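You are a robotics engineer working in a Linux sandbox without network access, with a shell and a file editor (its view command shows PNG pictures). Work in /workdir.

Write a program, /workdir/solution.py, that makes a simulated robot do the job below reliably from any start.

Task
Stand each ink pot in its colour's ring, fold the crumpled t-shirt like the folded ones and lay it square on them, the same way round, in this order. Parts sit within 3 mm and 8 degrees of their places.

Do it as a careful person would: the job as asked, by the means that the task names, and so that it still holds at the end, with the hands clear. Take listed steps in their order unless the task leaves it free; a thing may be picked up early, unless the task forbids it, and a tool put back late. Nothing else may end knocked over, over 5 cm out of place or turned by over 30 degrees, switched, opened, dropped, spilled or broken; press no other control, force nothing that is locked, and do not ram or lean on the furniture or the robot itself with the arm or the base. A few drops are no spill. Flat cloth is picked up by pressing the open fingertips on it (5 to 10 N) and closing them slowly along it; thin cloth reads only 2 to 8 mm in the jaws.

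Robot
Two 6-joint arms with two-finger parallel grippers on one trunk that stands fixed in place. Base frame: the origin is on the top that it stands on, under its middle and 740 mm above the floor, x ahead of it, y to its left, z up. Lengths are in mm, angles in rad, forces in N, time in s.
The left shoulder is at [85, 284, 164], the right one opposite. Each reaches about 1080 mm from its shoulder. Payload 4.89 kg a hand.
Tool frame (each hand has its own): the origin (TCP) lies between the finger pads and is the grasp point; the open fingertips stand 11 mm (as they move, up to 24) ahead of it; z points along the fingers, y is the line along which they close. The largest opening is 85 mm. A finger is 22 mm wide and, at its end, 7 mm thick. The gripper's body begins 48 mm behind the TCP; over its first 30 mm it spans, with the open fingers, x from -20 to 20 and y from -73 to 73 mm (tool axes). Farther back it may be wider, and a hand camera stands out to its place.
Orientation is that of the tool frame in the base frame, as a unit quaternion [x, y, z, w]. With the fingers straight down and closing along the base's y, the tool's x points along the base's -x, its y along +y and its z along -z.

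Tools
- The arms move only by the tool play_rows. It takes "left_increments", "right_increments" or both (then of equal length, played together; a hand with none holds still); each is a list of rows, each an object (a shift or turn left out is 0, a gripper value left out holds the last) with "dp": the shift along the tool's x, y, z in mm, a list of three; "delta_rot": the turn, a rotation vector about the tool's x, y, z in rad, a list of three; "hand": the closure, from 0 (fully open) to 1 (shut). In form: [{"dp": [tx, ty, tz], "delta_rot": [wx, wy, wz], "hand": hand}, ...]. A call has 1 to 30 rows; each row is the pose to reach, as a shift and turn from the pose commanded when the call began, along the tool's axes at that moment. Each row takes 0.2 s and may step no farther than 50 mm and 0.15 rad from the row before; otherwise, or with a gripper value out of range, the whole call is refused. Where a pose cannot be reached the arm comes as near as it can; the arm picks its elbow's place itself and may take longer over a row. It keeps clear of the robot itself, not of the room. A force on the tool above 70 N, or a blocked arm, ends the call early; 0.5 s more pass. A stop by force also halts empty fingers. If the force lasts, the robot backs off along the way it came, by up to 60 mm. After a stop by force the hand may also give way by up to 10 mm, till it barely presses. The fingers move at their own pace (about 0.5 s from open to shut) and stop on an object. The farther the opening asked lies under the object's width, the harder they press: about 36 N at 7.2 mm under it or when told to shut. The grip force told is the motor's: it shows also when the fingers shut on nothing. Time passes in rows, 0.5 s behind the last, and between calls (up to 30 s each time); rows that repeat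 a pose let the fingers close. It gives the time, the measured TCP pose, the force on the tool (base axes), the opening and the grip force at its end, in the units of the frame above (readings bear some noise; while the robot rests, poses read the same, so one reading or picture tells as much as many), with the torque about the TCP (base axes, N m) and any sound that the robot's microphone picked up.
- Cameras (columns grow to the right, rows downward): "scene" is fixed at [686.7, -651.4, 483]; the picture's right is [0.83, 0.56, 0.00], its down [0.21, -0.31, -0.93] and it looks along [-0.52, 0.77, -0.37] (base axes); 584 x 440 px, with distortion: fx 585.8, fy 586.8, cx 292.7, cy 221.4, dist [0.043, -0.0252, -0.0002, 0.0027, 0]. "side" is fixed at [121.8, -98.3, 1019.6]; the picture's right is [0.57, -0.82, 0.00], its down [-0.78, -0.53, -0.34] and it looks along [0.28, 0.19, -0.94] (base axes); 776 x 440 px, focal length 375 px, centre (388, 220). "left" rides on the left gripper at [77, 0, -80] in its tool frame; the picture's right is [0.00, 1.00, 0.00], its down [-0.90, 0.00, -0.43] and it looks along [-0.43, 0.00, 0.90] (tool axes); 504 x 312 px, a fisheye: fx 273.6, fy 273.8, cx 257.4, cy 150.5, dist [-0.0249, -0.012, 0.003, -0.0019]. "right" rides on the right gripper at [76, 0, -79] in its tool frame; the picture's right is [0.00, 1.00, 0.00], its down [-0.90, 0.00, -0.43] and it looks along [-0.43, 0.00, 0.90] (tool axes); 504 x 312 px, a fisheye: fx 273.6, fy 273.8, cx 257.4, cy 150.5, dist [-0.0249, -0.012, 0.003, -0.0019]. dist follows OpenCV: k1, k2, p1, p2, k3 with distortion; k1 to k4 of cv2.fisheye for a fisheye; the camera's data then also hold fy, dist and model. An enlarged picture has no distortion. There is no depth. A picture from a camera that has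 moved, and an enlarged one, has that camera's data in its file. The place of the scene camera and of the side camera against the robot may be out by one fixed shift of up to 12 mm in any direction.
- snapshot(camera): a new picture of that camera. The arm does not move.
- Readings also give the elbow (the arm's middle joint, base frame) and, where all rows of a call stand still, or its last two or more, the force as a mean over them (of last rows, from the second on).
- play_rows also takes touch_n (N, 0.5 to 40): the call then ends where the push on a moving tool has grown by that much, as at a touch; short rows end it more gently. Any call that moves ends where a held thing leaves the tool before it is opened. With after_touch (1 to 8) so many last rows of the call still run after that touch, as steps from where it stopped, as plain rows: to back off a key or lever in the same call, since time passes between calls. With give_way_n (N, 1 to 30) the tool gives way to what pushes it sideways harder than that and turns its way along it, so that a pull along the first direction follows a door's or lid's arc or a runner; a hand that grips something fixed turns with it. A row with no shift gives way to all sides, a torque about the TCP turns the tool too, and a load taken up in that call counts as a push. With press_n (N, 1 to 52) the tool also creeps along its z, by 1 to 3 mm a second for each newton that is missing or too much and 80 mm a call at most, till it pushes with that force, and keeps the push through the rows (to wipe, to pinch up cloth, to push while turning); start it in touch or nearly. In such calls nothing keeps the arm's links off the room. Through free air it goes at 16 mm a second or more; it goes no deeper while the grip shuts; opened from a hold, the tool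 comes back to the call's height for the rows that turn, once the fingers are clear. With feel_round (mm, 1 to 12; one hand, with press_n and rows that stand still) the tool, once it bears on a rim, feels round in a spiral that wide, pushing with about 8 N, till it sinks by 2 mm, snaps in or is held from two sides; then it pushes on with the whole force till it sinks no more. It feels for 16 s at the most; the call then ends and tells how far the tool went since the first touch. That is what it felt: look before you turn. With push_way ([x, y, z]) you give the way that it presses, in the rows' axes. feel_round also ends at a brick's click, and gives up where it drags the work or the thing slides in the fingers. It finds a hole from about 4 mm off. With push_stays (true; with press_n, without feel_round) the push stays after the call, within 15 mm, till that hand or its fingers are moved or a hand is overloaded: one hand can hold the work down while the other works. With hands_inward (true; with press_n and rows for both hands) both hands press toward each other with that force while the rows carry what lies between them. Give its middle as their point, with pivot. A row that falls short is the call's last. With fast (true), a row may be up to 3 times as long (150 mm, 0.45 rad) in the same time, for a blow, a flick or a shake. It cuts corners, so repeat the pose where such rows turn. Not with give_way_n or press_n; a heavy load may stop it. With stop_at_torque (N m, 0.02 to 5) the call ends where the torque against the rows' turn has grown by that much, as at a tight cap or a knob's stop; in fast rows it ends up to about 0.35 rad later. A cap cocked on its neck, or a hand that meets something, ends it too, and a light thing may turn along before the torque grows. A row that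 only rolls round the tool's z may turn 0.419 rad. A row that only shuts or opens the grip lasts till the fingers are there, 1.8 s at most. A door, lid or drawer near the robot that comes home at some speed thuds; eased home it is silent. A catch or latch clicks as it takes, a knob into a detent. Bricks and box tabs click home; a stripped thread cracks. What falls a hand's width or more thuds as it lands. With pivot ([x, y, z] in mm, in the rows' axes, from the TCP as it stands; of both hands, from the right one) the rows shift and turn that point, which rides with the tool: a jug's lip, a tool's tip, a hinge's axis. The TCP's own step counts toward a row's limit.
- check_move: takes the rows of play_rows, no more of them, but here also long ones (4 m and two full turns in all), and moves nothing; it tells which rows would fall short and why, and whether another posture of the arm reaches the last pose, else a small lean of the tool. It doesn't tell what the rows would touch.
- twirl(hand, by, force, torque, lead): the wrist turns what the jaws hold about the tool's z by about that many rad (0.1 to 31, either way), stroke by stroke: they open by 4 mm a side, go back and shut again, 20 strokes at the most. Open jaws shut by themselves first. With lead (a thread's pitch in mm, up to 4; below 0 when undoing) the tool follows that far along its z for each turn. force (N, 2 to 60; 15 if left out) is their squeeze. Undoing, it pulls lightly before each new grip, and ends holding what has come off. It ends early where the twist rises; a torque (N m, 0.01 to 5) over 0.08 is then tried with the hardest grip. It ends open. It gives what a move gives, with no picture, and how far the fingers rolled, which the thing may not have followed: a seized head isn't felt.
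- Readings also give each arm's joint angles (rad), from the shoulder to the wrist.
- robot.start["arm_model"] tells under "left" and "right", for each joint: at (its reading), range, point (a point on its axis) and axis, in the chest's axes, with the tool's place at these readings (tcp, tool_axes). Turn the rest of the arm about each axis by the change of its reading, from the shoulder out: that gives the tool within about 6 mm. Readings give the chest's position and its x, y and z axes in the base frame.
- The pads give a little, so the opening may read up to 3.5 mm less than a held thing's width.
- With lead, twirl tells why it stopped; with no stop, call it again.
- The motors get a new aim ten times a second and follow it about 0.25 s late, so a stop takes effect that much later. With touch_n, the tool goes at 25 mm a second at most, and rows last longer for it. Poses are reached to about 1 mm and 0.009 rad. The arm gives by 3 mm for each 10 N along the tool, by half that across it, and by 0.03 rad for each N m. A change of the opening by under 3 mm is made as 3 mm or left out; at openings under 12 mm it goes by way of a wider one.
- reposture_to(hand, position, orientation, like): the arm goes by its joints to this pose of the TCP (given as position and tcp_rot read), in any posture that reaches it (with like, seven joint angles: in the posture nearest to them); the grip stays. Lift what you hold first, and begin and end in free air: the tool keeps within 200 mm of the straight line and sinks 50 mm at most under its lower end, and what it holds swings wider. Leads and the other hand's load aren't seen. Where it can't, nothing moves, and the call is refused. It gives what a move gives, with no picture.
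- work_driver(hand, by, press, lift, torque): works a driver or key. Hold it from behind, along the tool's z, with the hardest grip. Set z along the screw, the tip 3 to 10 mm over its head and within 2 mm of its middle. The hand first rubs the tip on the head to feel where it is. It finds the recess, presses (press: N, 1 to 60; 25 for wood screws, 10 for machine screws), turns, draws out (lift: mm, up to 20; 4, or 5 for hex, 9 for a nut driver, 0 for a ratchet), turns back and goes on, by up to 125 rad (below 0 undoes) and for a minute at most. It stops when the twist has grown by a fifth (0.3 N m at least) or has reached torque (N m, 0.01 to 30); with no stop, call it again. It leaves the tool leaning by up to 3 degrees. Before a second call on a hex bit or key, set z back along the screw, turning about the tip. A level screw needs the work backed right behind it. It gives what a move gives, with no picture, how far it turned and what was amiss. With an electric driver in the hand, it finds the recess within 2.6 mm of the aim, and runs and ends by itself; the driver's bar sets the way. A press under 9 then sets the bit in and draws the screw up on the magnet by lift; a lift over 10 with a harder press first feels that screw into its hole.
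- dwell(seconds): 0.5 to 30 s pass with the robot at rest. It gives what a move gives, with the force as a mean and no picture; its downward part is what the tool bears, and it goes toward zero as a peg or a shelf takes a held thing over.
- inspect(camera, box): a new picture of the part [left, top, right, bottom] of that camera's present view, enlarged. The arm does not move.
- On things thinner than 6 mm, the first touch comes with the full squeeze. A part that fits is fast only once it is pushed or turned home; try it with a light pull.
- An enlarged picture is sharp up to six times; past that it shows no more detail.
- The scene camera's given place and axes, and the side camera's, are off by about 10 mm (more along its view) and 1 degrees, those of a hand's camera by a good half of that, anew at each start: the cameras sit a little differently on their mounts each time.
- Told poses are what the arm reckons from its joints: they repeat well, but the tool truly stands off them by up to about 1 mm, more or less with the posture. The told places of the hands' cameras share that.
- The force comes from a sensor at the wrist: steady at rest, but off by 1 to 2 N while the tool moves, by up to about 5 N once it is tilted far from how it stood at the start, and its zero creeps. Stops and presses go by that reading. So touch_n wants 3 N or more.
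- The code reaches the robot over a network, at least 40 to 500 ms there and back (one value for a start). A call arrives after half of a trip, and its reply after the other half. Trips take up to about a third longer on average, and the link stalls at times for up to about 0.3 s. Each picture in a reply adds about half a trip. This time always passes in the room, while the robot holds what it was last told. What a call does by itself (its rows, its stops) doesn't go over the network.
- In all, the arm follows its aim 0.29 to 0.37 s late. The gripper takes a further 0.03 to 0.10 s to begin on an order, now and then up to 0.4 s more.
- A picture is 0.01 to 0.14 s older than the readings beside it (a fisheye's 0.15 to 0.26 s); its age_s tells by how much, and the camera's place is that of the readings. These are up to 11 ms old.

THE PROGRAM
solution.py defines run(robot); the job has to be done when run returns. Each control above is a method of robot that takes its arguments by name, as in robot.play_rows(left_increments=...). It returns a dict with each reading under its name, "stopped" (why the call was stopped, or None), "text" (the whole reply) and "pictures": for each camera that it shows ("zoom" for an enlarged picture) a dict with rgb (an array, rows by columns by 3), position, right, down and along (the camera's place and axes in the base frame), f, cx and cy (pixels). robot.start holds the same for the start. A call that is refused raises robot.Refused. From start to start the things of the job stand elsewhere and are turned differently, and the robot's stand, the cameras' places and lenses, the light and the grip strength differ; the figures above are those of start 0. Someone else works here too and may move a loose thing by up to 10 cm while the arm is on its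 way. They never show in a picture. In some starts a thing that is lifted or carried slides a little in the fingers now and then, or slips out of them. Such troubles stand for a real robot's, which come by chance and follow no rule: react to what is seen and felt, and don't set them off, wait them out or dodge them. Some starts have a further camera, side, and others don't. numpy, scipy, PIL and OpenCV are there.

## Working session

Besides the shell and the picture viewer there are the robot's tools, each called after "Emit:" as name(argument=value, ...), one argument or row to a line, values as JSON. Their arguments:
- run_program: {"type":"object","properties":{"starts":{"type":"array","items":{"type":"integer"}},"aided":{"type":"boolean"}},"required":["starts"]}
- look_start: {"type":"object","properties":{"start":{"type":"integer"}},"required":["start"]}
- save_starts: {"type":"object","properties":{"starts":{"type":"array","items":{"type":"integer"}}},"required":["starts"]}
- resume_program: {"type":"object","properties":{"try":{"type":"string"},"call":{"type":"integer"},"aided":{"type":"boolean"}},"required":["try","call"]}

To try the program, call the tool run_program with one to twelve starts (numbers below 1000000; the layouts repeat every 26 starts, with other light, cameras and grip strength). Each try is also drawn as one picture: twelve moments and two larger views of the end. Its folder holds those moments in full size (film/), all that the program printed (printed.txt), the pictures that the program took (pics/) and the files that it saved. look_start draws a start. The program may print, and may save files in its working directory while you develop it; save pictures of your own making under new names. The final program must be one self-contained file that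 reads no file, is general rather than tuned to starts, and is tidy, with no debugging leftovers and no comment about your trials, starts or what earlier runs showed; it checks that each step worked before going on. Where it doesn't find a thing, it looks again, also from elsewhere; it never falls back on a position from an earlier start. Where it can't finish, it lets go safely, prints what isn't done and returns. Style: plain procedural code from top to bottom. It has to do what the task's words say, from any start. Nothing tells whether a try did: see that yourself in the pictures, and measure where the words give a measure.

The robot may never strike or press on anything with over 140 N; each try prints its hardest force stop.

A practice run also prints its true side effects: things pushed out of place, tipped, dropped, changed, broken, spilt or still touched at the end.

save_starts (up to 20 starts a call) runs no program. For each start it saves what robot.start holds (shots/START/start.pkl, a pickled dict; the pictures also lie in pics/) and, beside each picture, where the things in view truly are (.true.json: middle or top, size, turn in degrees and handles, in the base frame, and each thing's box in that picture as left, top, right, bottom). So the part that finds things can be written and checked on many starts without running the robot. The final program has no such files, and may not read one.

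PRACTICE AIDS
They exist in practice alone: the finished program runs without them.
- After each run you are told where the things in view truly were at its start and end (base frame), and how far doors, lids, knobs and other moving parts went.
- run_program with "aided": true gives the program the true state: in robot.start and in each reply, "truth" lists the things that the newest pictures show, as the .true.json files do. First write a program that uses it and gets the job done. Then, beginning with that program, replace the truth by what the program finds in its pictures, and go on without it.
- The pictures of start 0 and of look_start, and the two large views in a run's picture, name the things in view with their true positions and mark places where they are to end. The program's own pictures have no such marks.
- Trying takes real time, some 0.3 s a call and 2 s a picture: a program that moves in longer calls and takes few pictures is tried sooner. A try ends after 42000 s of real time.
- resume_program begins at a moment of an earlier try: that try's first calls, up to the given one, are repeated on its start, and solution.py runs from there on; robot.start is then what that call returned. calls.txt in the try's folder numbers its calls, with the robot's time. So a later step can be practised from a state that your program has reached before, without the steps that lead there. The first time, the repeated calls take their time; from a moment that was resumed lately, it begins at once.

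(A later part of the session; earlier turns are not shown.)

View /workdir/view/scene0.png

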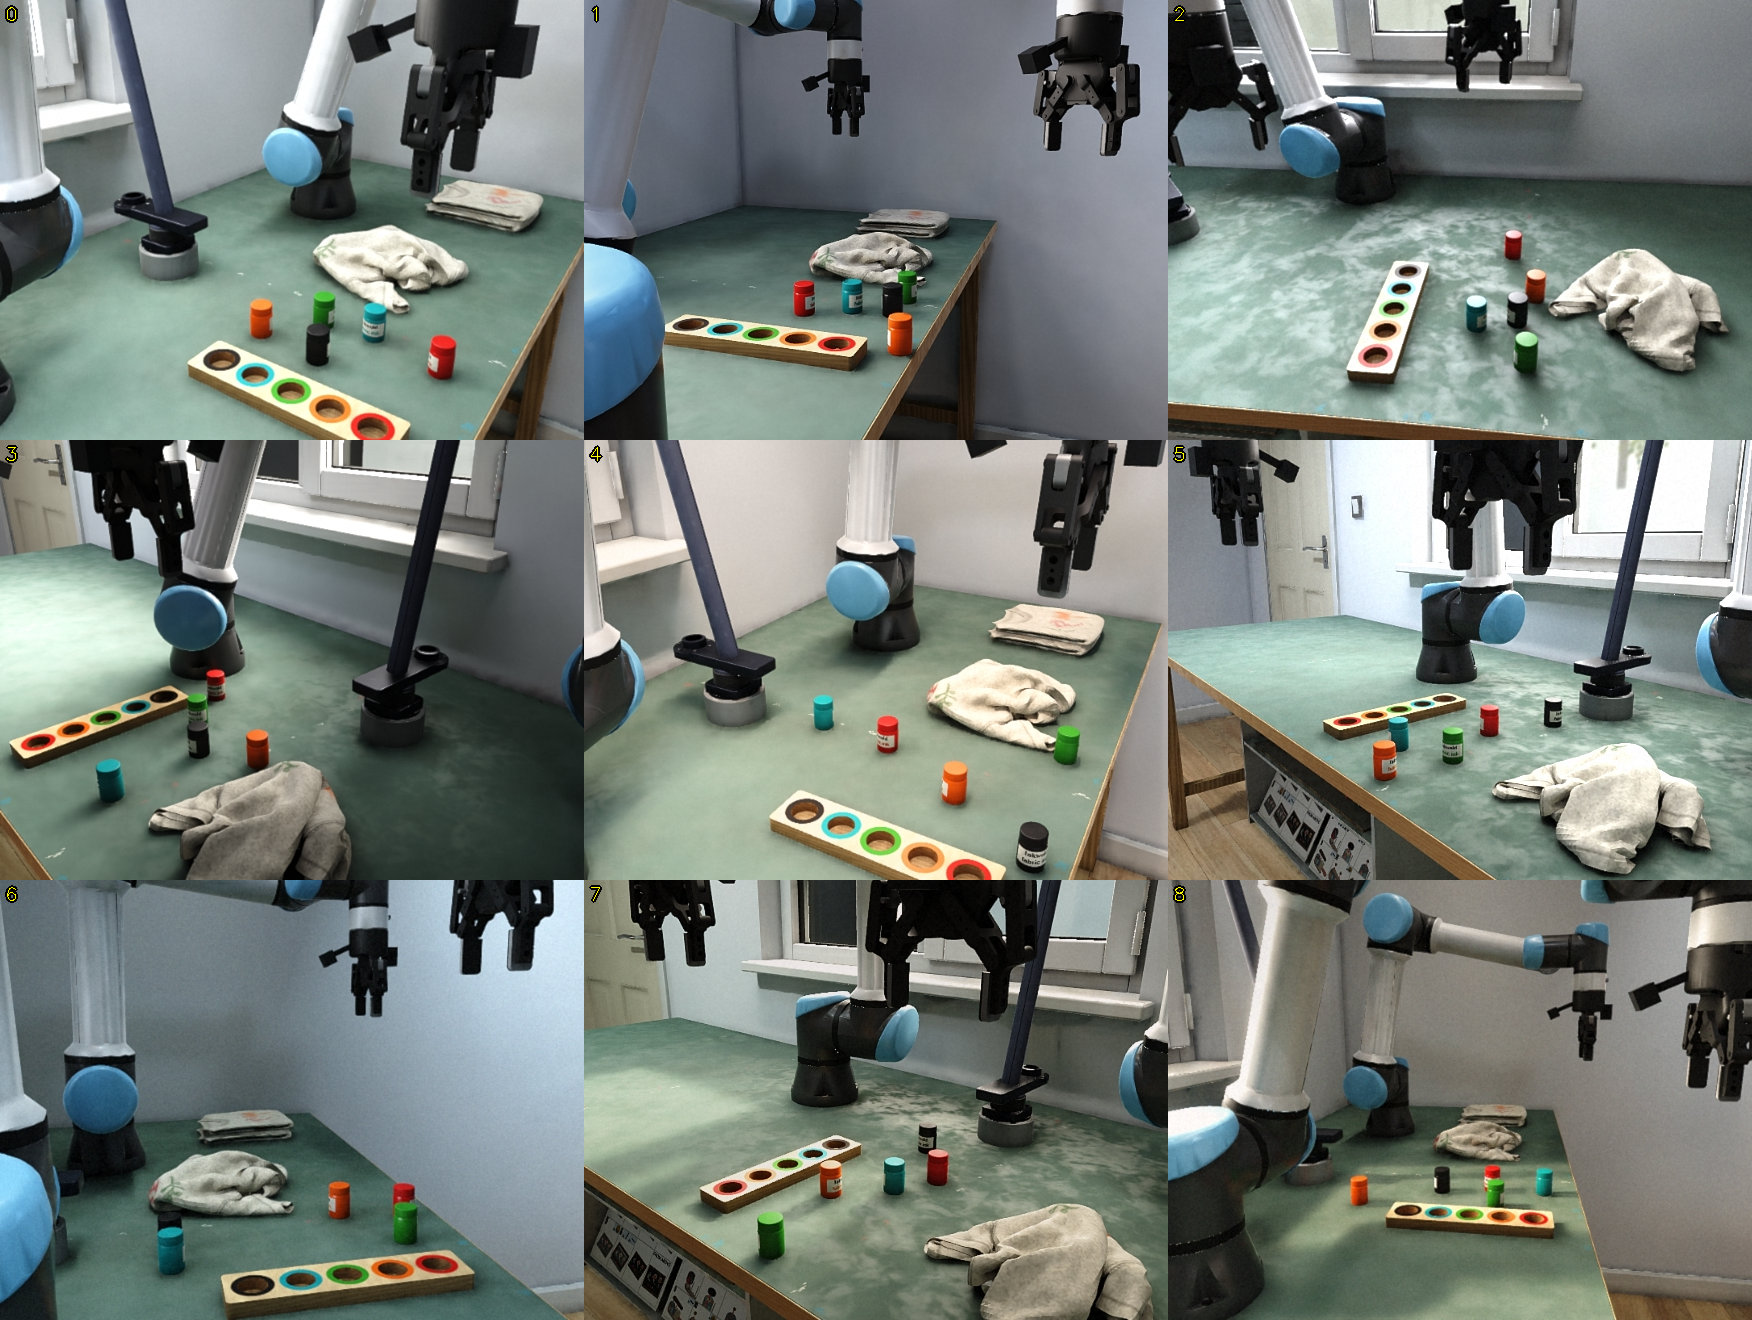

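View /workdir/view/side0.png

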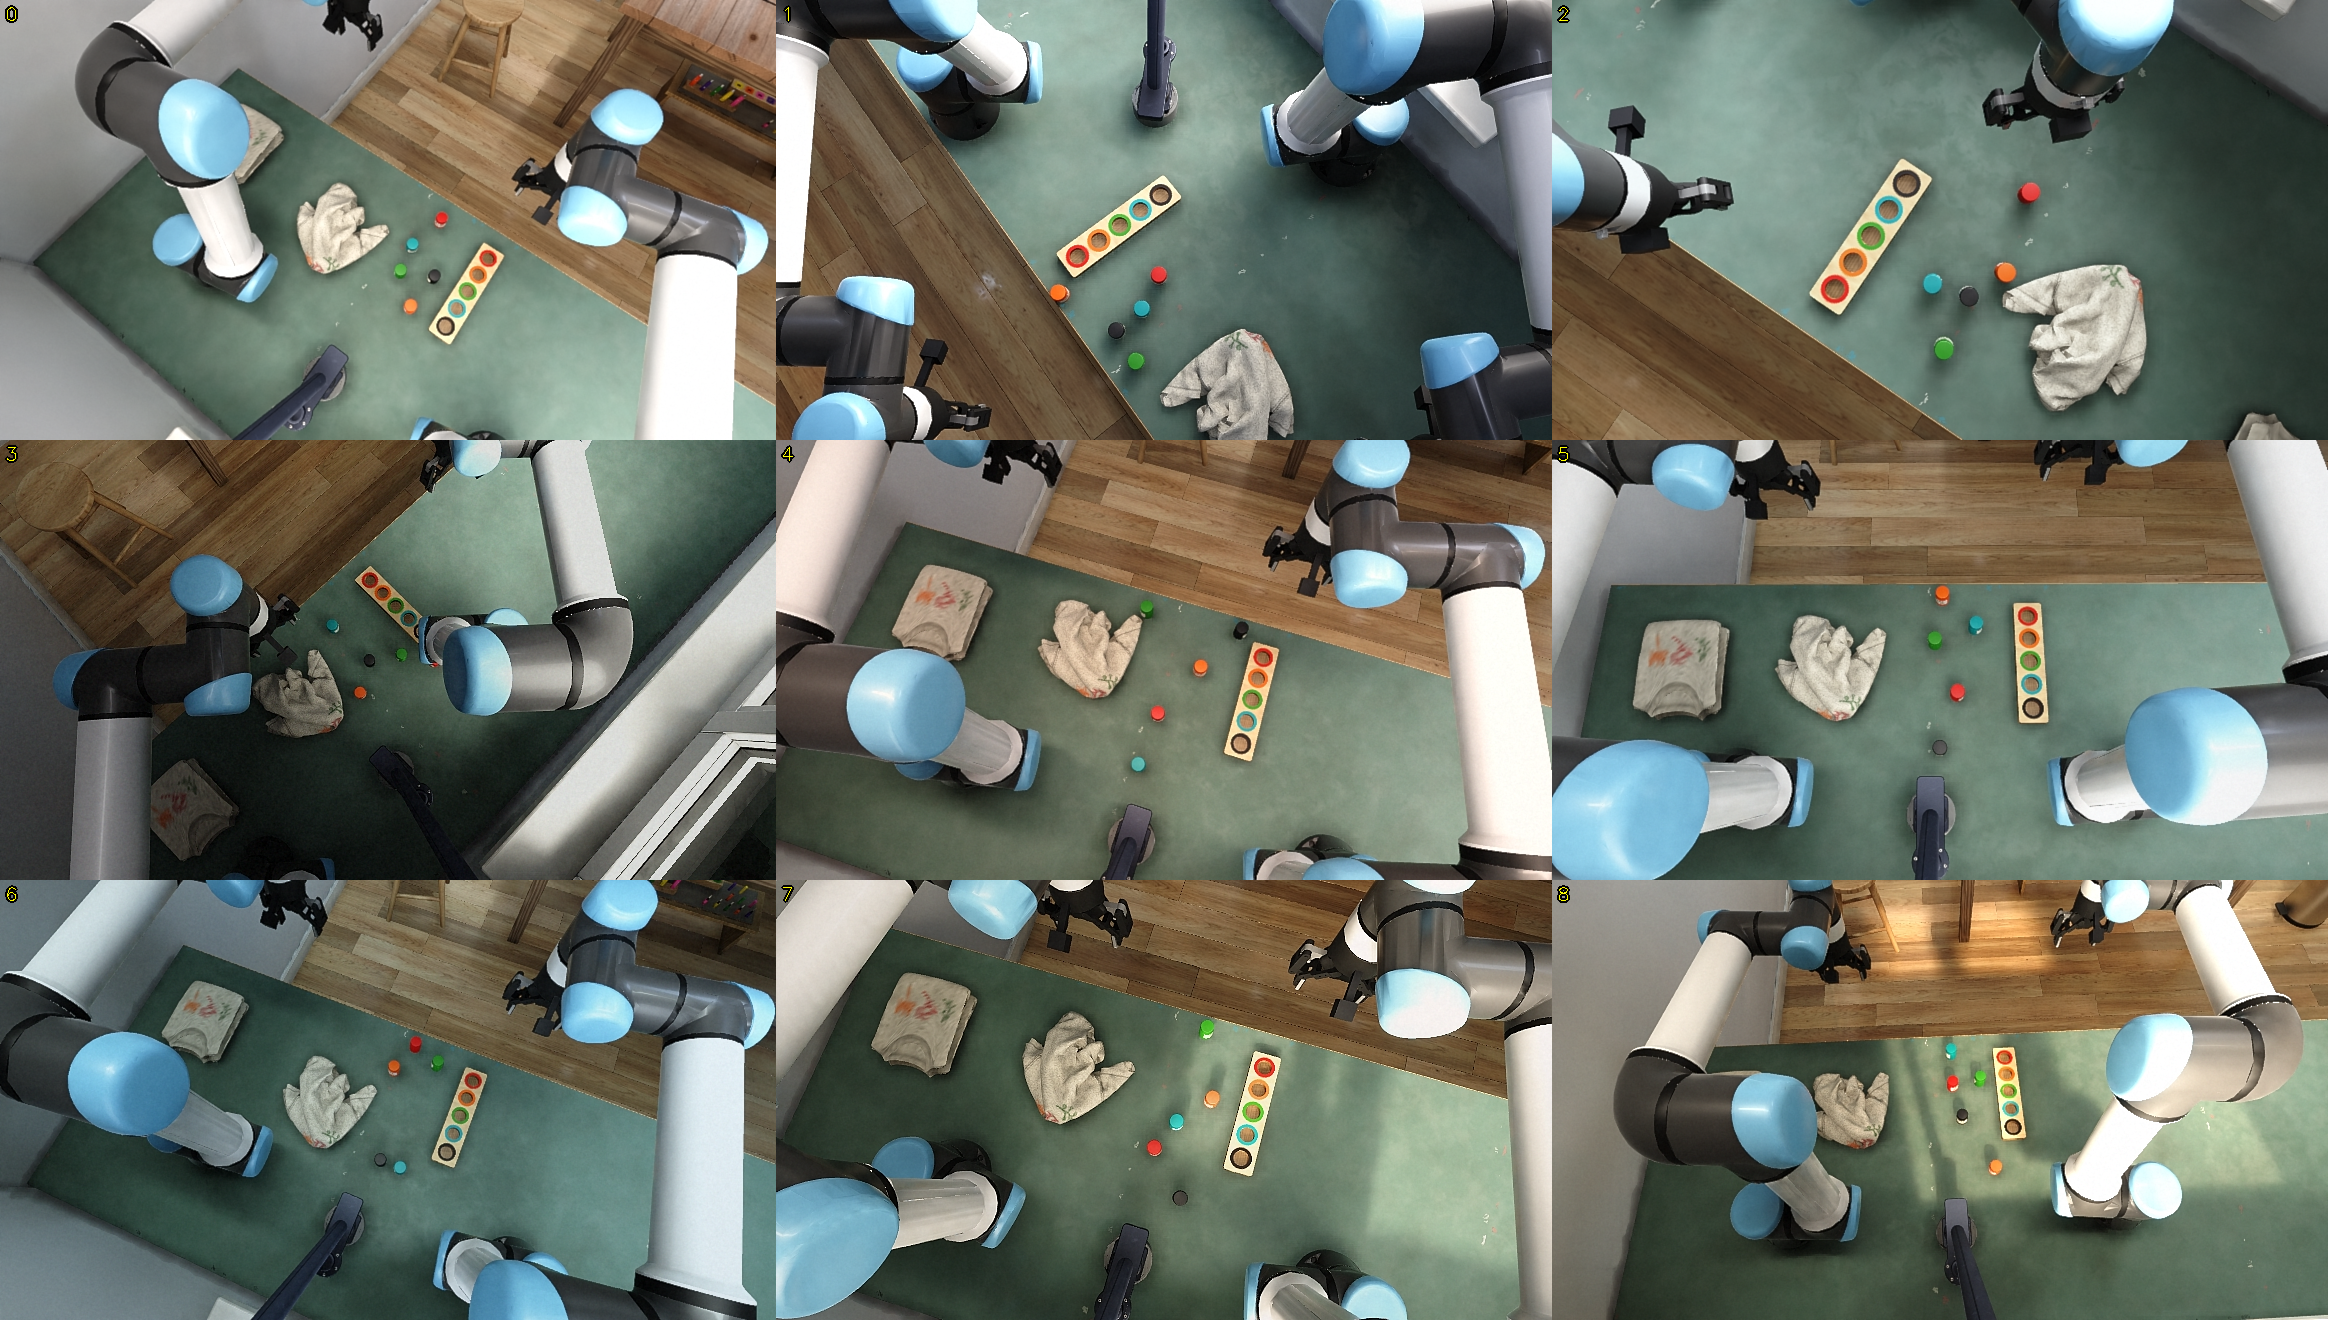

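View /workdir/view/side1.png

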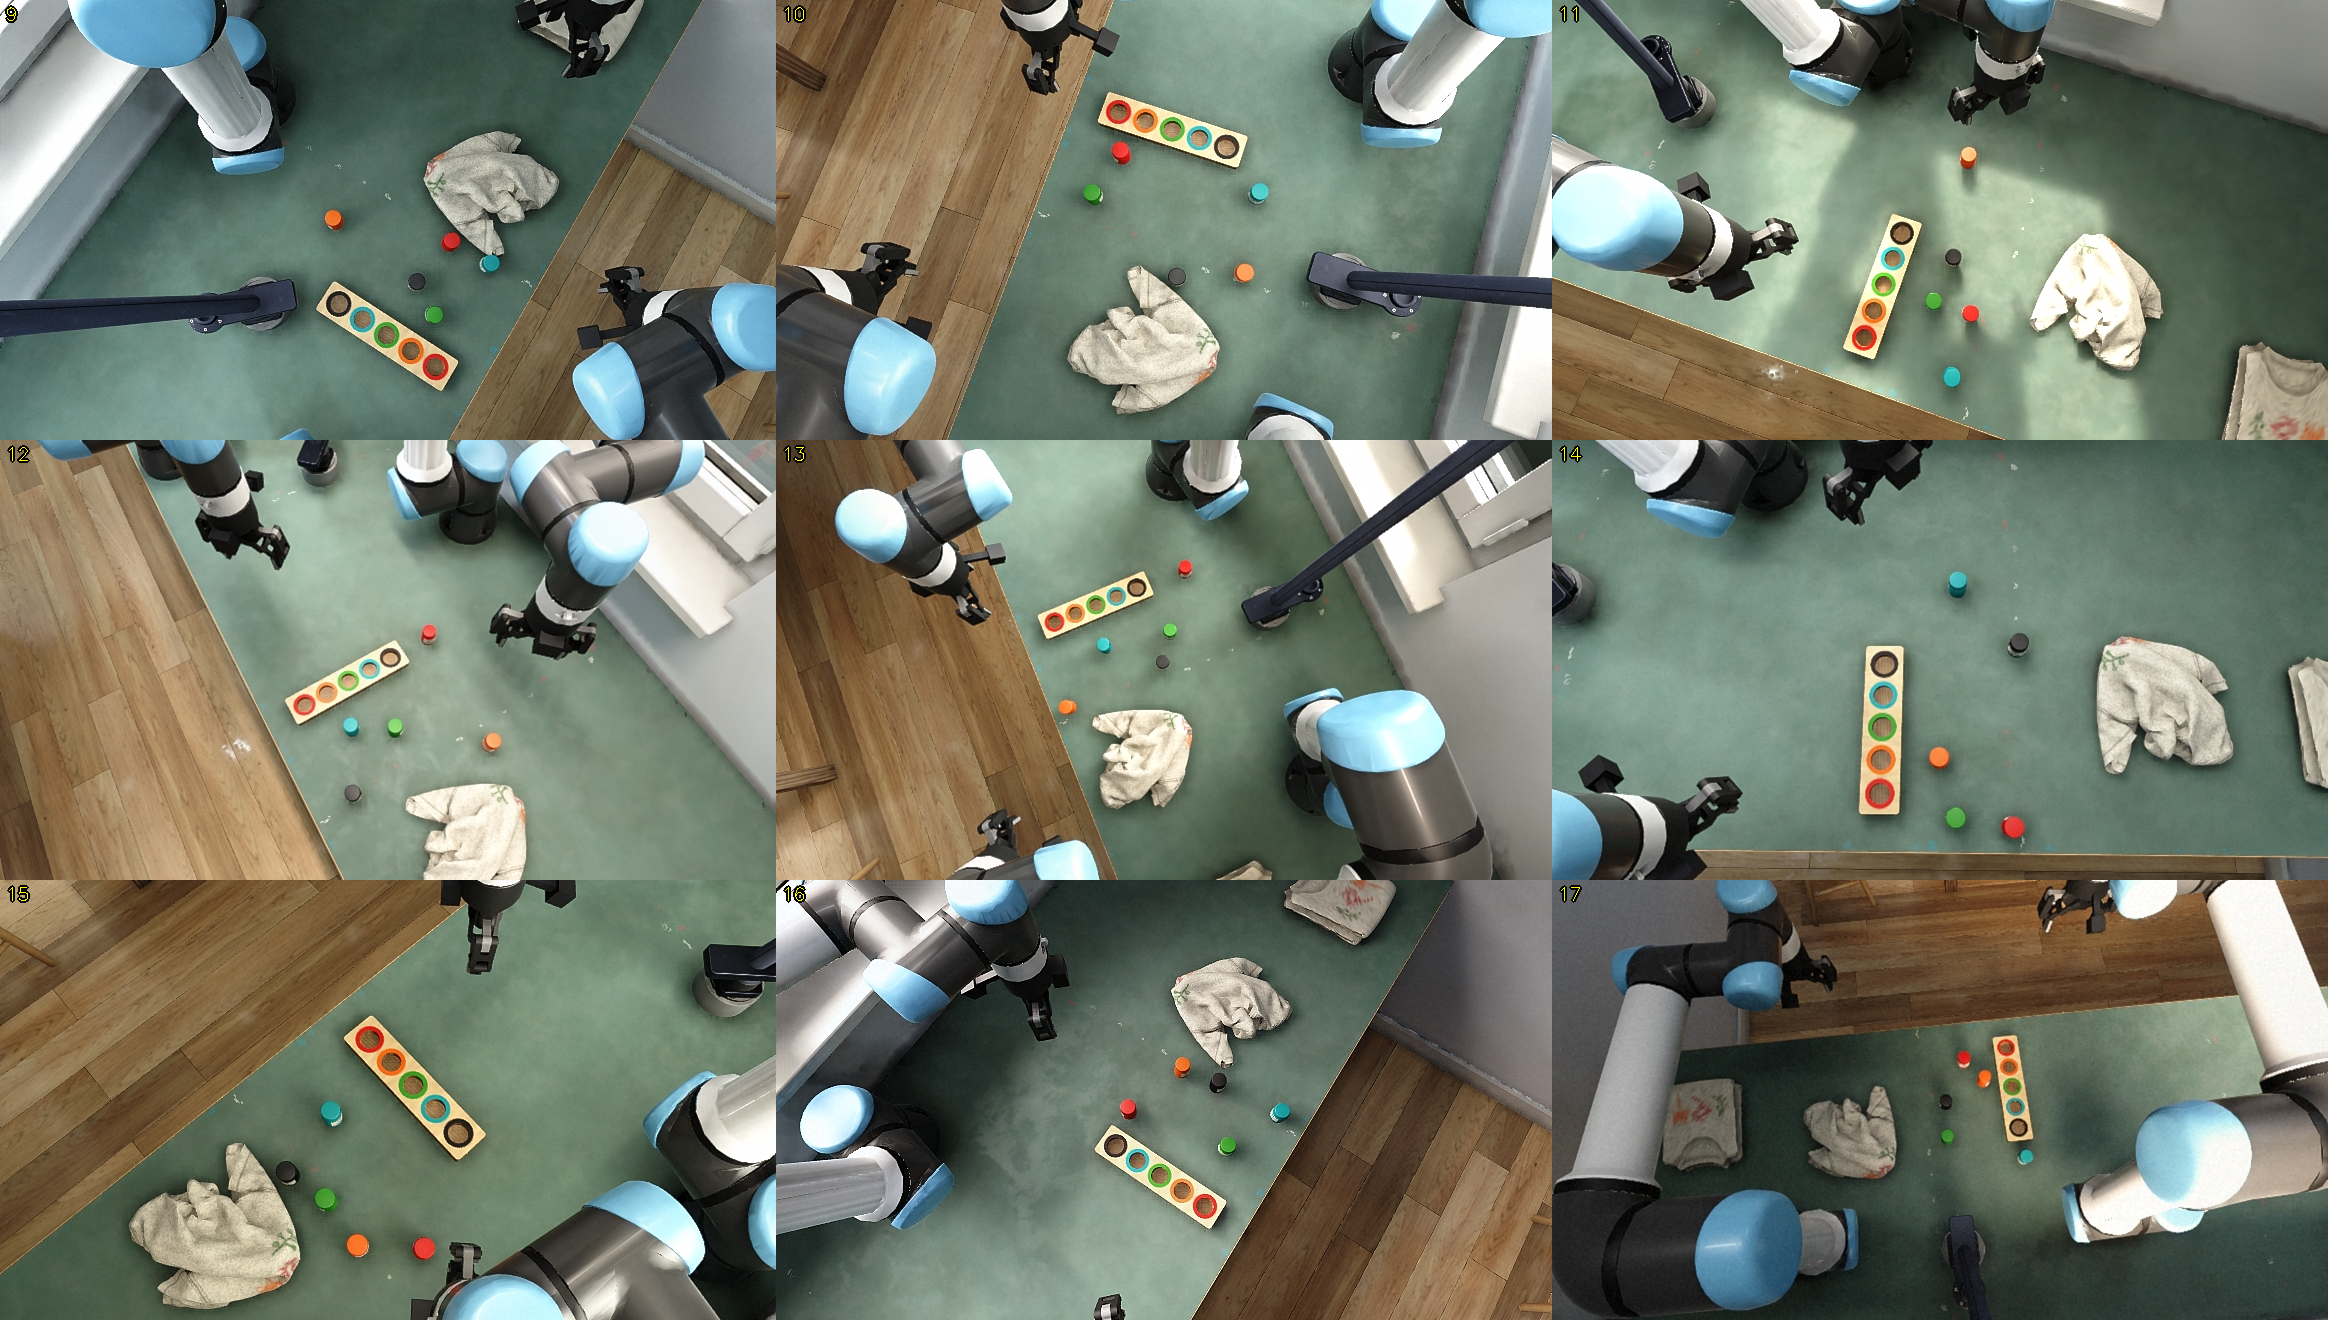

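View /workdir/view/side2.png

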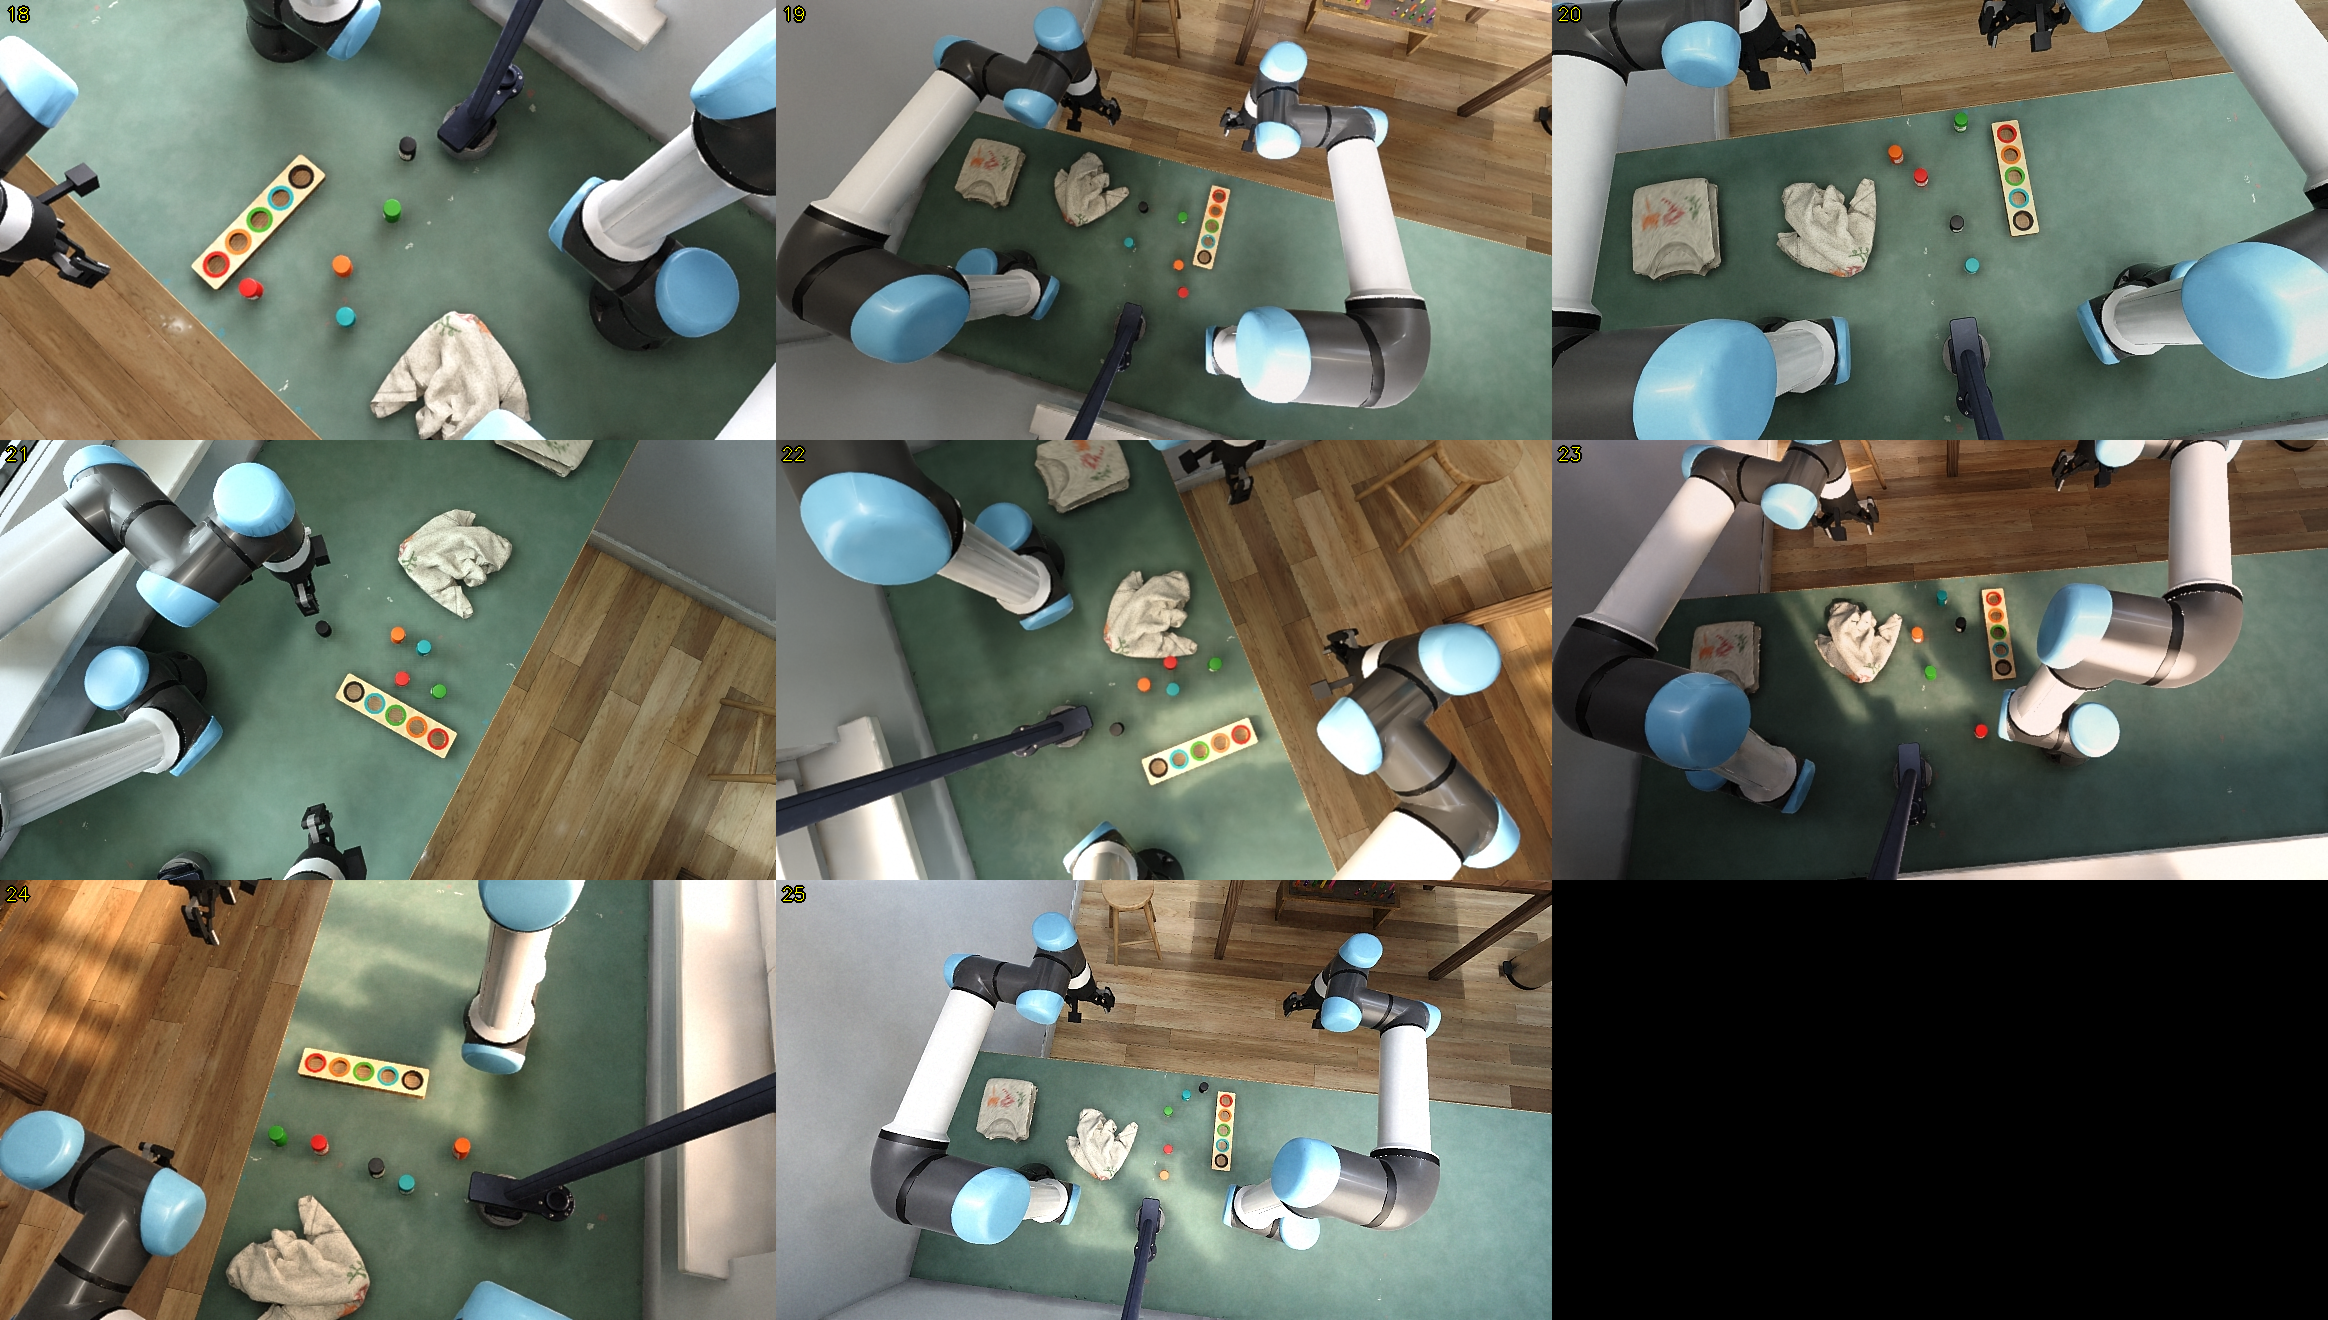

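```bash
cd /workdir; python3 -c "
import json,numpy as np
for s in range(26):
    T={}
    for c in ['scene','side','left','right']:
        for t in json.load(open(f'shots/{s}/pics/000_{c}.true.json'))['things']: T[t['name']]=t
    t=T['crumpled cream t-shirt']
    c=np.array(t['centre']); oc=np.array(t['own_corners'])-c; n=np.array(t['neck'])-c
    a=np.arctan2(oc[3,1]-oc[2,1],oc[3,0]-oc[2,0]); R=np.array([[np.cos(a),np.sin(a),0],[-np.sin(a),np.cos(a),0],[0,0,1]])
    print(s,c,round(np.degrees(a)),np.round(oc@R.T)[:,:2].tolist(),np.round(R@n)[:2], [k for k in T if 'pot' not in k or 'rack' in k])
print(json.dumps(json.load(open('shots/4/pics/000_side.true.json'))))
"
```

```text
0 [307. 216.  21.] -65 [[28.0, 31.0], [16.0, 52.0], [-87.0, 42.0], [130.0, 42.0]] [ 41. -26.] ['crumpled cream t-shirt', 'ink pot rack']
1 [588. 244.  21.] -91 [[29.0, 30.0], [18.0, 51.0], [-86.0, 42.0], [131.0, 42.0]] [ 42. -27.] ['crumpled cream t-shirt', 'folded cream t-shirt']
2 [760. 542.  21.] -134 [[28.0, 30.0], [17.0, 52.0], [-87.0, 42.0], [130.0, 42.0]] [ 42. -27.] ['crumpled cream t-shirt', 'ink pot rack']
3 [311.  59.  21.] -67 [[28.0, 30.0], [18.0, 52.0], [-86.0, 42.0], [130.0, 42.0]] [ 42. -27.] ['crumpled cream t-shirt', 'ink pot rack']
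4 [376. 238.  21.] -49 [[29.0, 31.0], [17.0, 52.0], [-86.0, 42.0], [130.0, 42.0]] [ 41. -26.] ['crumpled cream t-shirt', 'ink pot rack', 'folded cream t-shirt']
5 [310. 234.  21.] -64 [[28.0, 31.0], [17.0, 52.0], [-86.0, 43.0], [130.0, 43.0]] [ 41. -25.] ['crumpled cream t-shirt', 'ink pot rack']
6 [264. 187.  21.] -61 [[28.0, 30.0], [17.0, 52.0], [-86.0, 43.0], [130.0, 43.0]] [ 42. -26.] ['crumpled cream t-shirt', 'ink pot rack', 'folded cream t-shirt']
7 [348. 258.  21.] -81 [[29.0, 31.0], [18.0, 53.0], [-86.0, 42.0], [131.0, 42.0]] [ 42. -26.] ['crumpled cream t-shirt', 'ink pot rack']
8 [341. 282.  21.] -54 [[28.0, 30.0], [17.0, 52.0], [-87.0, 42.0], [130.0, 42.0]] [ 41. -27.] ['crumpled cream t-shirt', 'ink pot rack']
9 [471. 140.  21.] -107 [[28.0, 31.0], [18.0, 51.0], [-86.0, 43.0], [129.0, 43.0]] [ 41. -26.] ['crumpled cream t-shirt', 'folded cream t-shirt', 'ink pot rack']
10 [283. 226.  21.] -71 [[28.0, 31.0], [17.0, 52.0], [-87.0, 43.0], [130.0, 43.0]] [ 41. -25.] ['crumpled cream t-shirt', 'ink pot rack']
11 [741. 590.  21.] -105 [[28.0, 31.0], [17.0, 52.0], [-87.0, 42.0], [129.0, 42.0]] [ 41. -25.] ['crumpled cream t-shirt', 'ink pot rack']
12 [820. 580.  21.] -116 [[28.0, 31.0], [17.0, 52.0], [-87.0, 43.0], [130.0, 43.0]] [ 41. -26.] ['crumpled cream t-shirt', 'ink pot rack']
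13 [403. 206.  21.] -68 [[28.0, 31.0], [18.0, 52.0], [-86.0, 42.0], [130.0, 42.0]] [ 41. -26.] ['crumpled cream t-shirt', 'ink pot rack']
14 [859. 616.  21.] -92 [[28.0, 30.0], [17.0, 52.0], [-87.0, 42.0], [130.0, 42.0]] [ 41. -27.] ['crumpled cream t-shirt', 'ink pot rack']
15 [811. 475.  21.] -102 [[28.0, 30.0], [18.0, 52.0], [-86.0, 42.0], [130.0, 42.0]] [ 41. -26.] ['crumpled cream t-shirt', 'ink pot rack']
16 [786. 598.  21.] -114 [[28.0, 30.0], [17.0, 52.0], [-87.0, 42.0], [130.0, 42.0]] [ 41. -26.] ['crumpled cream t-shirt', 'ink pot rack']
17 [285. 241.  21.] -42 [[28.0, 30.0], [17.0, 51.0], [-86.0, 42.0], [130.0, 42.0]] [ 41. -26.] ['crumpled cream t-shirt', 'ink pot rack']
18 [360. 279.  21.] -46 [[29.0, 30.0], [18.0, 52.0], [-86.0, 43.0], [130.0, 43.0]] [ 42. -26.] ['crumpled cream t-shirt', 'ink pot rack']
19 [380. 279.  21.] -85 [[28.0, 31.0], [17.0, 52.0], [-86.0, 42.0], [130.0, 42.0]] [ 41. -27.] ['crumpled cream t-shirt', 'ink pot rack']
20 [311. 270.  21.] -57 [[28.0, 30.0], [17.0, 52.0], [-87.0, 43.0], [130.0, 43.0]] [ 41. -26.] ['crumpled cream t-shirt', 'ink pot rack']
21 [759. 536.  21.] -102 [[28.0, 31.0], [17.0, 52.0], [-86.0, 43.0], [130.0, 43.0]] [ 41. -26.] ['crumpled cream t-shirt', 'ink pot rack']
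22 [276. 185.  21.] -67 [[29.0, 30.0], [17.0, 52.0], [-86.0, 42.0], [130.0, 42.0]] [ 41. -26.] ['crumpled cream t-shirt', 'ink pot rack', 'folded cream t-shirt']
23 [381. 141.  21.] -71 [[28.0, 31.0], [17.0, 52.0], [-87.0, 43.0], [130.0, 43.0]] [ 41. -25.] ['crumpled cream t-shirt', 'ink pot rack']
24 [345. 209.  21.] -88 [[28.0, 30.0], [17.0, 51.0], [-86.0, 42.0], [130.0, 42.0]] [ 41. -27.] ['crumpled cream t-shirt', 'ink pot rack']
25 [221. 211.  21.] -65 [[28.0, 31.0], [16.0, 52.0], [-87.0, 42.0], [130.0, 42.0]] [ 41. -26.] ['crumpled cream t-shirt']
{"time_s": 0.0, "things": [{"name": "red ink pot", "centre": [277.0, 27.0, 25.0], "size": [32.0, 32.0, 49.0], "yaw": -24.0, "tilt": 0, "foot_top_z": [0.0, 49.0], "box": [375, 266, 389, 282]}, {"name": "orange ink pot", "centre": [411.0, -36.0, 25.0], "size": [32.0, 32.0, 49.0], "yaw": -102.0, "tilt": 0, "foot_top_z": [0.0, 49.0], "box": [417, 220, 431, 237]}, {"name": "green ink pot", "centre": [517.0, 131.0, 25.0], "size": [32.0, 32.0, 49.0], "yaw": -178.0, "tilt": 0, "foot_top_z": [0.0, 49.0], "box": [364, 160, 378, 179]}, {"name": "teal ink pot", "centre": [155.0, 35.0, 25.0], "size": [32.0, 32.0, 49.0], "yaw": -175.0, "tilt": 0, "foot_top_z": [0.0, 49.0], "box": [355, 317, 370, 332]}, {"name": "black ink pot", "centre": [533.0, -105.0, 25.0], "size": [32.0, 32.0, 49.0], "yaw": 37.0, "tilt": 0, "foot_top_z": [0.0, 49.0], "box": [457, 181, 473, 200]}, {"name": "crumpled cream t-shirt", "centre": [376.0, 238.0, 21.0], "corners": [[493.0, 137.0, 3.0], [479.0, 349.0, 5.0], [347.0, 361.0, 3.0], [284.0, 155.0, 19.0]], "top_z": 67.0, "own_corners": [[418.0, 236.0, 2.0], [427.0, 259.0, 2.0], [352.0, 331.0, 1.0], [493.0, 167.0, 2.0]], "lies_open": 0.29, "neck": [383.0, 190.0, 1.0], "box": [262, 160, 367, 258]}, {"name": "ink pot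 rack", "centre": [377.0, -175.0, 10.0], "size": [64.0, 280.0, 19.0], "yaw": 90.0, "tilt": 0, "foot_top_z": [0.0, 19.0], "box": [447, 202, 503, 321]}, {"name": "folded cream t-shirt", "centre": [362.0, 615.0, 31.0], "size": [189.0, 229.0, 21.0], "yaw": 91.0, "tilt": 0, "foot_top_z": [21.0, 42.0], "box": [116, 125, 211, 217]}]}
```

```bash
cd /workdir; cat > dev/base0.py <<'E'
import time, pickle, os
import numpy as np, cv2
from scipy.spatial.transform import Rotation as Rot
S = {}
def note(r):
    S['r'] = r
    return r
def pose(h):
    r = S['r']
    return np.array(r[h+'_position'], float), Rot.from_quat(r[h+'_tcp_rot']).as_matrix()
DOWN = np.diag([-1., 1, -1])
def down(yaw=0., pitch=0., roll=0.):
    "pitch>0: fingers point away from the camera side"
    return Rot.from_euler('z', yaw, degrees=True).as_matrix() @ Rot.from_euler('y', -pitch, degrees=True).as_matrix() @ Rot.from_euler('x', roll, degrees=True).as_matrix() @ DOWN
def between(a, b, t):
    w = Rot.from_matrix(a[1].T @ b[1]).as_rotvec()
    return a[0] + t*(b[0]-a[0]), a[1] @ Rot.from_rotvec(w*t).as_matrix()
def play(paths, grip=None, **kw):
    n = len(next(iter(paths.values())))
    for i in range(0, n, 30):
        args = {}
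        for h, path in paths.items():
            p0, R0 = pose(h); rows = []
            for j, q in enumerate(path[i:i+30]):
                row = {'dp': (R0.T @ (q[0]-p0)).tolist(), 'delta_rot': Rot.from_matrix(R0.T @ q[1]).as_rotvec().tolist()}
                if len(q) > 2 and q[2] is not None: row['hand'] = float(q[2])
                elif grip is not None: row['hand'] = float(grip)
                rows.append(row)
            args[h+'_increments'] = rows
        t = time.time()
        r = note(S['robot'].play_rows(**args, **kw))
        if S.get('verb'): print('play', len(rows), 'real', round(time.time()-t, 2), 't', r['time_s'], list(r.get('pictures', {})), r['stopped'])
        if r['stopped']: break
    return r
def move(goals, step=45., turn=0.13, grip=None, **kw):
    goals = {h: (g if isinstance(g, list) else [g]) for h, g in goals.items()}
    cur = {h: pose(h) for h in goals}
    paths = {h: [] for h in goals}
    for k in range(len(next(iter(goals.values())))):
        nxt = {h: (np.array(g[k][0], float), g[k][1] if g[k][1] is not None else cur[h][1]) for h, g in goals.items()}
        n = max(max(np.linalg.norm(nxt[h][0]-cur[h][0])/step, Rot.from_matrix(cur[h][1].T @ nxt[h][1]).magnitude()/turn) for h in goals)
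        n = max(1, int(np.ceil(n)))
        for h in goals: paths[h] += [between(cur[h], nxt[h], (i+1)/n) for i in range(n)]
        cur = nxt
    return play(paths, grip, **kw)
def snap(c):
    t = time.time()
    r = S['robot'].snapshot(camera=c)
    if S.get('verb'): print('snap', c, round(time.time()-t, 2), list(r), list(r['pictures']))
    if 'left_position' in r: note(r)
    S['truth'] = r.get('truth')
    return r['pictures'][c]
def zoom(c, box):
    t = time.time()
    r = S['robot'].inspect(camera=c, box=[int(v) for v in box])
    if S.get('verb'): print('zoom', c, round(time.time()-t, 2), {k: (v.shape if k == 'rgb' else v) for k, v in r['pictures']['zoom'].items()})
    return r['pictures']['zoom']
CAM_POS = np.array([77., 0, -80]); CAM_TILT = 25.5
def cam_pose(eye, yaw, tilt=0.):
    R = down(yaw, tilt-CAM_TILT)
    return np.array(eye, float) - R @ CAM_POS, R
def start(robot):
    S['robot'] = robot; note(robot.start)
E
cat > dev/e1.py <<'E'
def run(robot):
    start(robot); S['verb'] = 1
    print(os.getcwd(), os.listdir('.'))
    print([a for a in dir(robot) if not a.startswith('_')])
    r = move({'left': cam_pose([330, 220, 450], 0), 'right': cam_pose([380, -250, 450], 0)})
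    print(r['text'])
    snap('left'); snap('right')
    zoom('left', [150, 60, 350, 240])
    zoom('left', [200, 100, 300, 200])
    zoom('left', [0, 0, 504, 312])
    r = move({'left': cam_pose([380, 560, 420], 0)})
    snap('left'); zoom('left', [180, 50, 400, 250])
    snap('scene'); snap('side')
    zoom('scene', [400, 160, 560, 250])
    r = move({'left': cam_pose([420, 330, 750], 0), 'right': cam_pose([380, -300, 750], 0)})
    snap('left'); snap('right')
    print(S['truth'])
    print(robot.check_move(left_increments=[{'dp': [-900, 0, 0]}])['text'])
E
cat dev/base0.py dev/e1.py > solution.py
```

```text
(no output)
```

Emit:
run_program(
  starts=[0],
  aided=true,
)

```text
start 0: the program ran to its end; ended at 12 s after 16 calls; force stops 0; side effects: none; picture: runs/003_start0/film.png
truly, at the start (base frame, mm): red ink pot middle [502.0, -12.0, 25.0], turned -88.0 degrees; orange ink pot middle [257.0, -74.0, 25.0], turned 173.0 degrees; green ink pot middle [318.0, -2.0, 25.0], turned 147.0 degrees; teal ink pot middle [393.0, 12.0, 25.0], turned -10.0 degrees; black ink pot middle [357.0, -82.0, 25.0], turned 174.0 degrees; crumpled cream t-shirt middle [307.0, 216.0, 21.0], its own corners (two of the hem, then the upper outer ends) [[347.0, 204.0, 2.0], [361.0, 223.0, 2.0], [309.0, 313.0, 1.0], [400.0, 116.0, 2.0]], the middle of its top edge [301.0, 168.0, 1.0], 29% lying open; ink pot rack middle [377.0, -175.0, 10.0], turned 90.0 degrees
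truly, at the end (base frame, mm): red ink pot middle [502.0, -12.0, 25.0], turned -88.0 degrees; orange ink pot middle [257.0, -74.0, 25.0], turned 173.0 degrees; green ink pot middle [318.0, -2.0, 25.0], turned 147.0 degrees; teal ink pot middle [393.0, 12.0, 25.0], turned -10.0 degrees; black ink pot middle [357.0, -82.0, 25.0], turned 174.0 degrees; crumpled cream t-shirt middle [307.0, 216.0, 21.0], its own corners (two of the hem, then the upper outer ends) [[347.0, 204.0, 2.0], [361.0, 223.0, 2.0], [309.0, 313.0, 1.0], [400.0, 116.0, 2.0]], the middle of its top edge [301.0, 168.0, 1.0], 29% lying open
1341.2, 'cx': 290.1, 'cy': 254.4, 'age_s': 0.208, 'rgb': (504, 504, 3)}
zoom left 1.99 {'position': array([329.4, 220.2, 450.5]), 'right': array([0.0034, 1.    , 0.0034]), 'down': array([ 1.    , -0.0034,  0.0013]), 'along': array([ 0.0013,  0.0034, -1.    ]), 'f': 117.5, 'cx': 251.8, 'cy': 251.8, 'age_s': 0.192, 'rgb': (504, 504, 3)}
play 8 real 8.97 t 6.4 [] None
snap left 2.55 ['stopped', 'text', 'taken', 'truth', 'pictures'] ['left']
zoom left 2.12 {'position': array([378.9, 561.2, 419.6]), 'right': array([-0.0017,  1.    , -0.0011]), 'down': array([ 1.    ,  0.0017, -0.0049]), 'along': array([-0.0049, -0.0011, -1.    ]), 'f': 546.2, 'cx': 167.4, 'cy': 253.0, 'age_s': 0.222, 'rgb': (504, 504, 3)}
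snap scene 2.03 ['stopped', 'text', 'taken', 'truth', 'pictures'] ['scene']
snap side 1.83 ['stopped', 'text', 'taken', 'truth', 'pictures'] ['side']
zoom scene 2.05 {'position': array([ 686.7, -651.4,  483. ]), 'right': array([0.8299, 0.5579, 0.    ]), 'down': array([ 0.2091, -0.311 , -0.9271]), 'along': array([-0.5172,  0.7694, -0.3748]), 'f': 2174.8, 'cx': -397.1, 'cy': 281.9, 'age_s': 0.03, 'rgb': (443, 584, 3)}
play 10 real 7.93 t 10.8 [] None
snap left 1.69 ['stopped', 'text', 'taken', 'truth', 'pictures'] ['left']
snap right 2.67 ['stopped', 'text', 'taken', 'truth', 'pictures'] ['right']
[{'name': 'red ink pot', 'centre': [502.0, -12.0, 25.0], 'size': [32.0, 32.0, 49.0], 'yaw': -88.0, 'tilt': 0, 'foot_top_z': [0.0, 49.0]}, {'name': 'orange ink pot', 'centre': [257.0, -74.0, 25.0], 'size': [32.0, 32.0, 49.0], 'yaw': 173.0, 'tilt': 0, 'foot_top_z': [0.0, 49.0]}, {'name': 'green ink pot', 'centre': [318.0, -2.0, 25.0], 'size': [32.0, 32.0, 49.0], 'yaw': 147.0, 'tilt': 0, 'foot_top_z': [0.0, 49.0]}, {'name': 'teal ink pot', 'centre': [393.0, 12.0, 25.0], 'size': [32.0, 32.0, 49.0], 'yaw': -10.0, 'tilt': 0, 'foot_top_z': [0.0, 49.0]}, {'name': 'black ink pot', 'centre': [357.0, -82.0, 25.0], 'size': [32.0, 32.0, 49.0], 'yaw': 174.0, 'tilt': 0, 'foot_top_z': [0.0, 49.0]}, {'name': 'crumpled cream t-shirt', 'centre': [307.0, 216.0, 21.0], 'corners': [[436.0, 295.0, 5.0], [312.0, 342.0, 3.0], [196.0, 161.0, 19.0], [393.0, 88.0, 3.0]], 'top_z': 67.0, 'own_corners': [[347.0, 204.0, 2.0], [361.0, 223.0, 2.0], [309.0, 313.0, 1.0], [400.0, 116.0, 2.0]], 'lies_open': 0.29, 'neck': [301.0, 168.0, 1.0]}]
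left hand would fall short: row 1 (row 1: joint 3 at its end (1 is at the shoulder); short by 870.0 mm and 0.0 rad; no clear posture reaches the last pose from here)
```

```bash
cd /workdir; ls
```

```text
dev
pics
runs
shots
solution.py
start0
view
```

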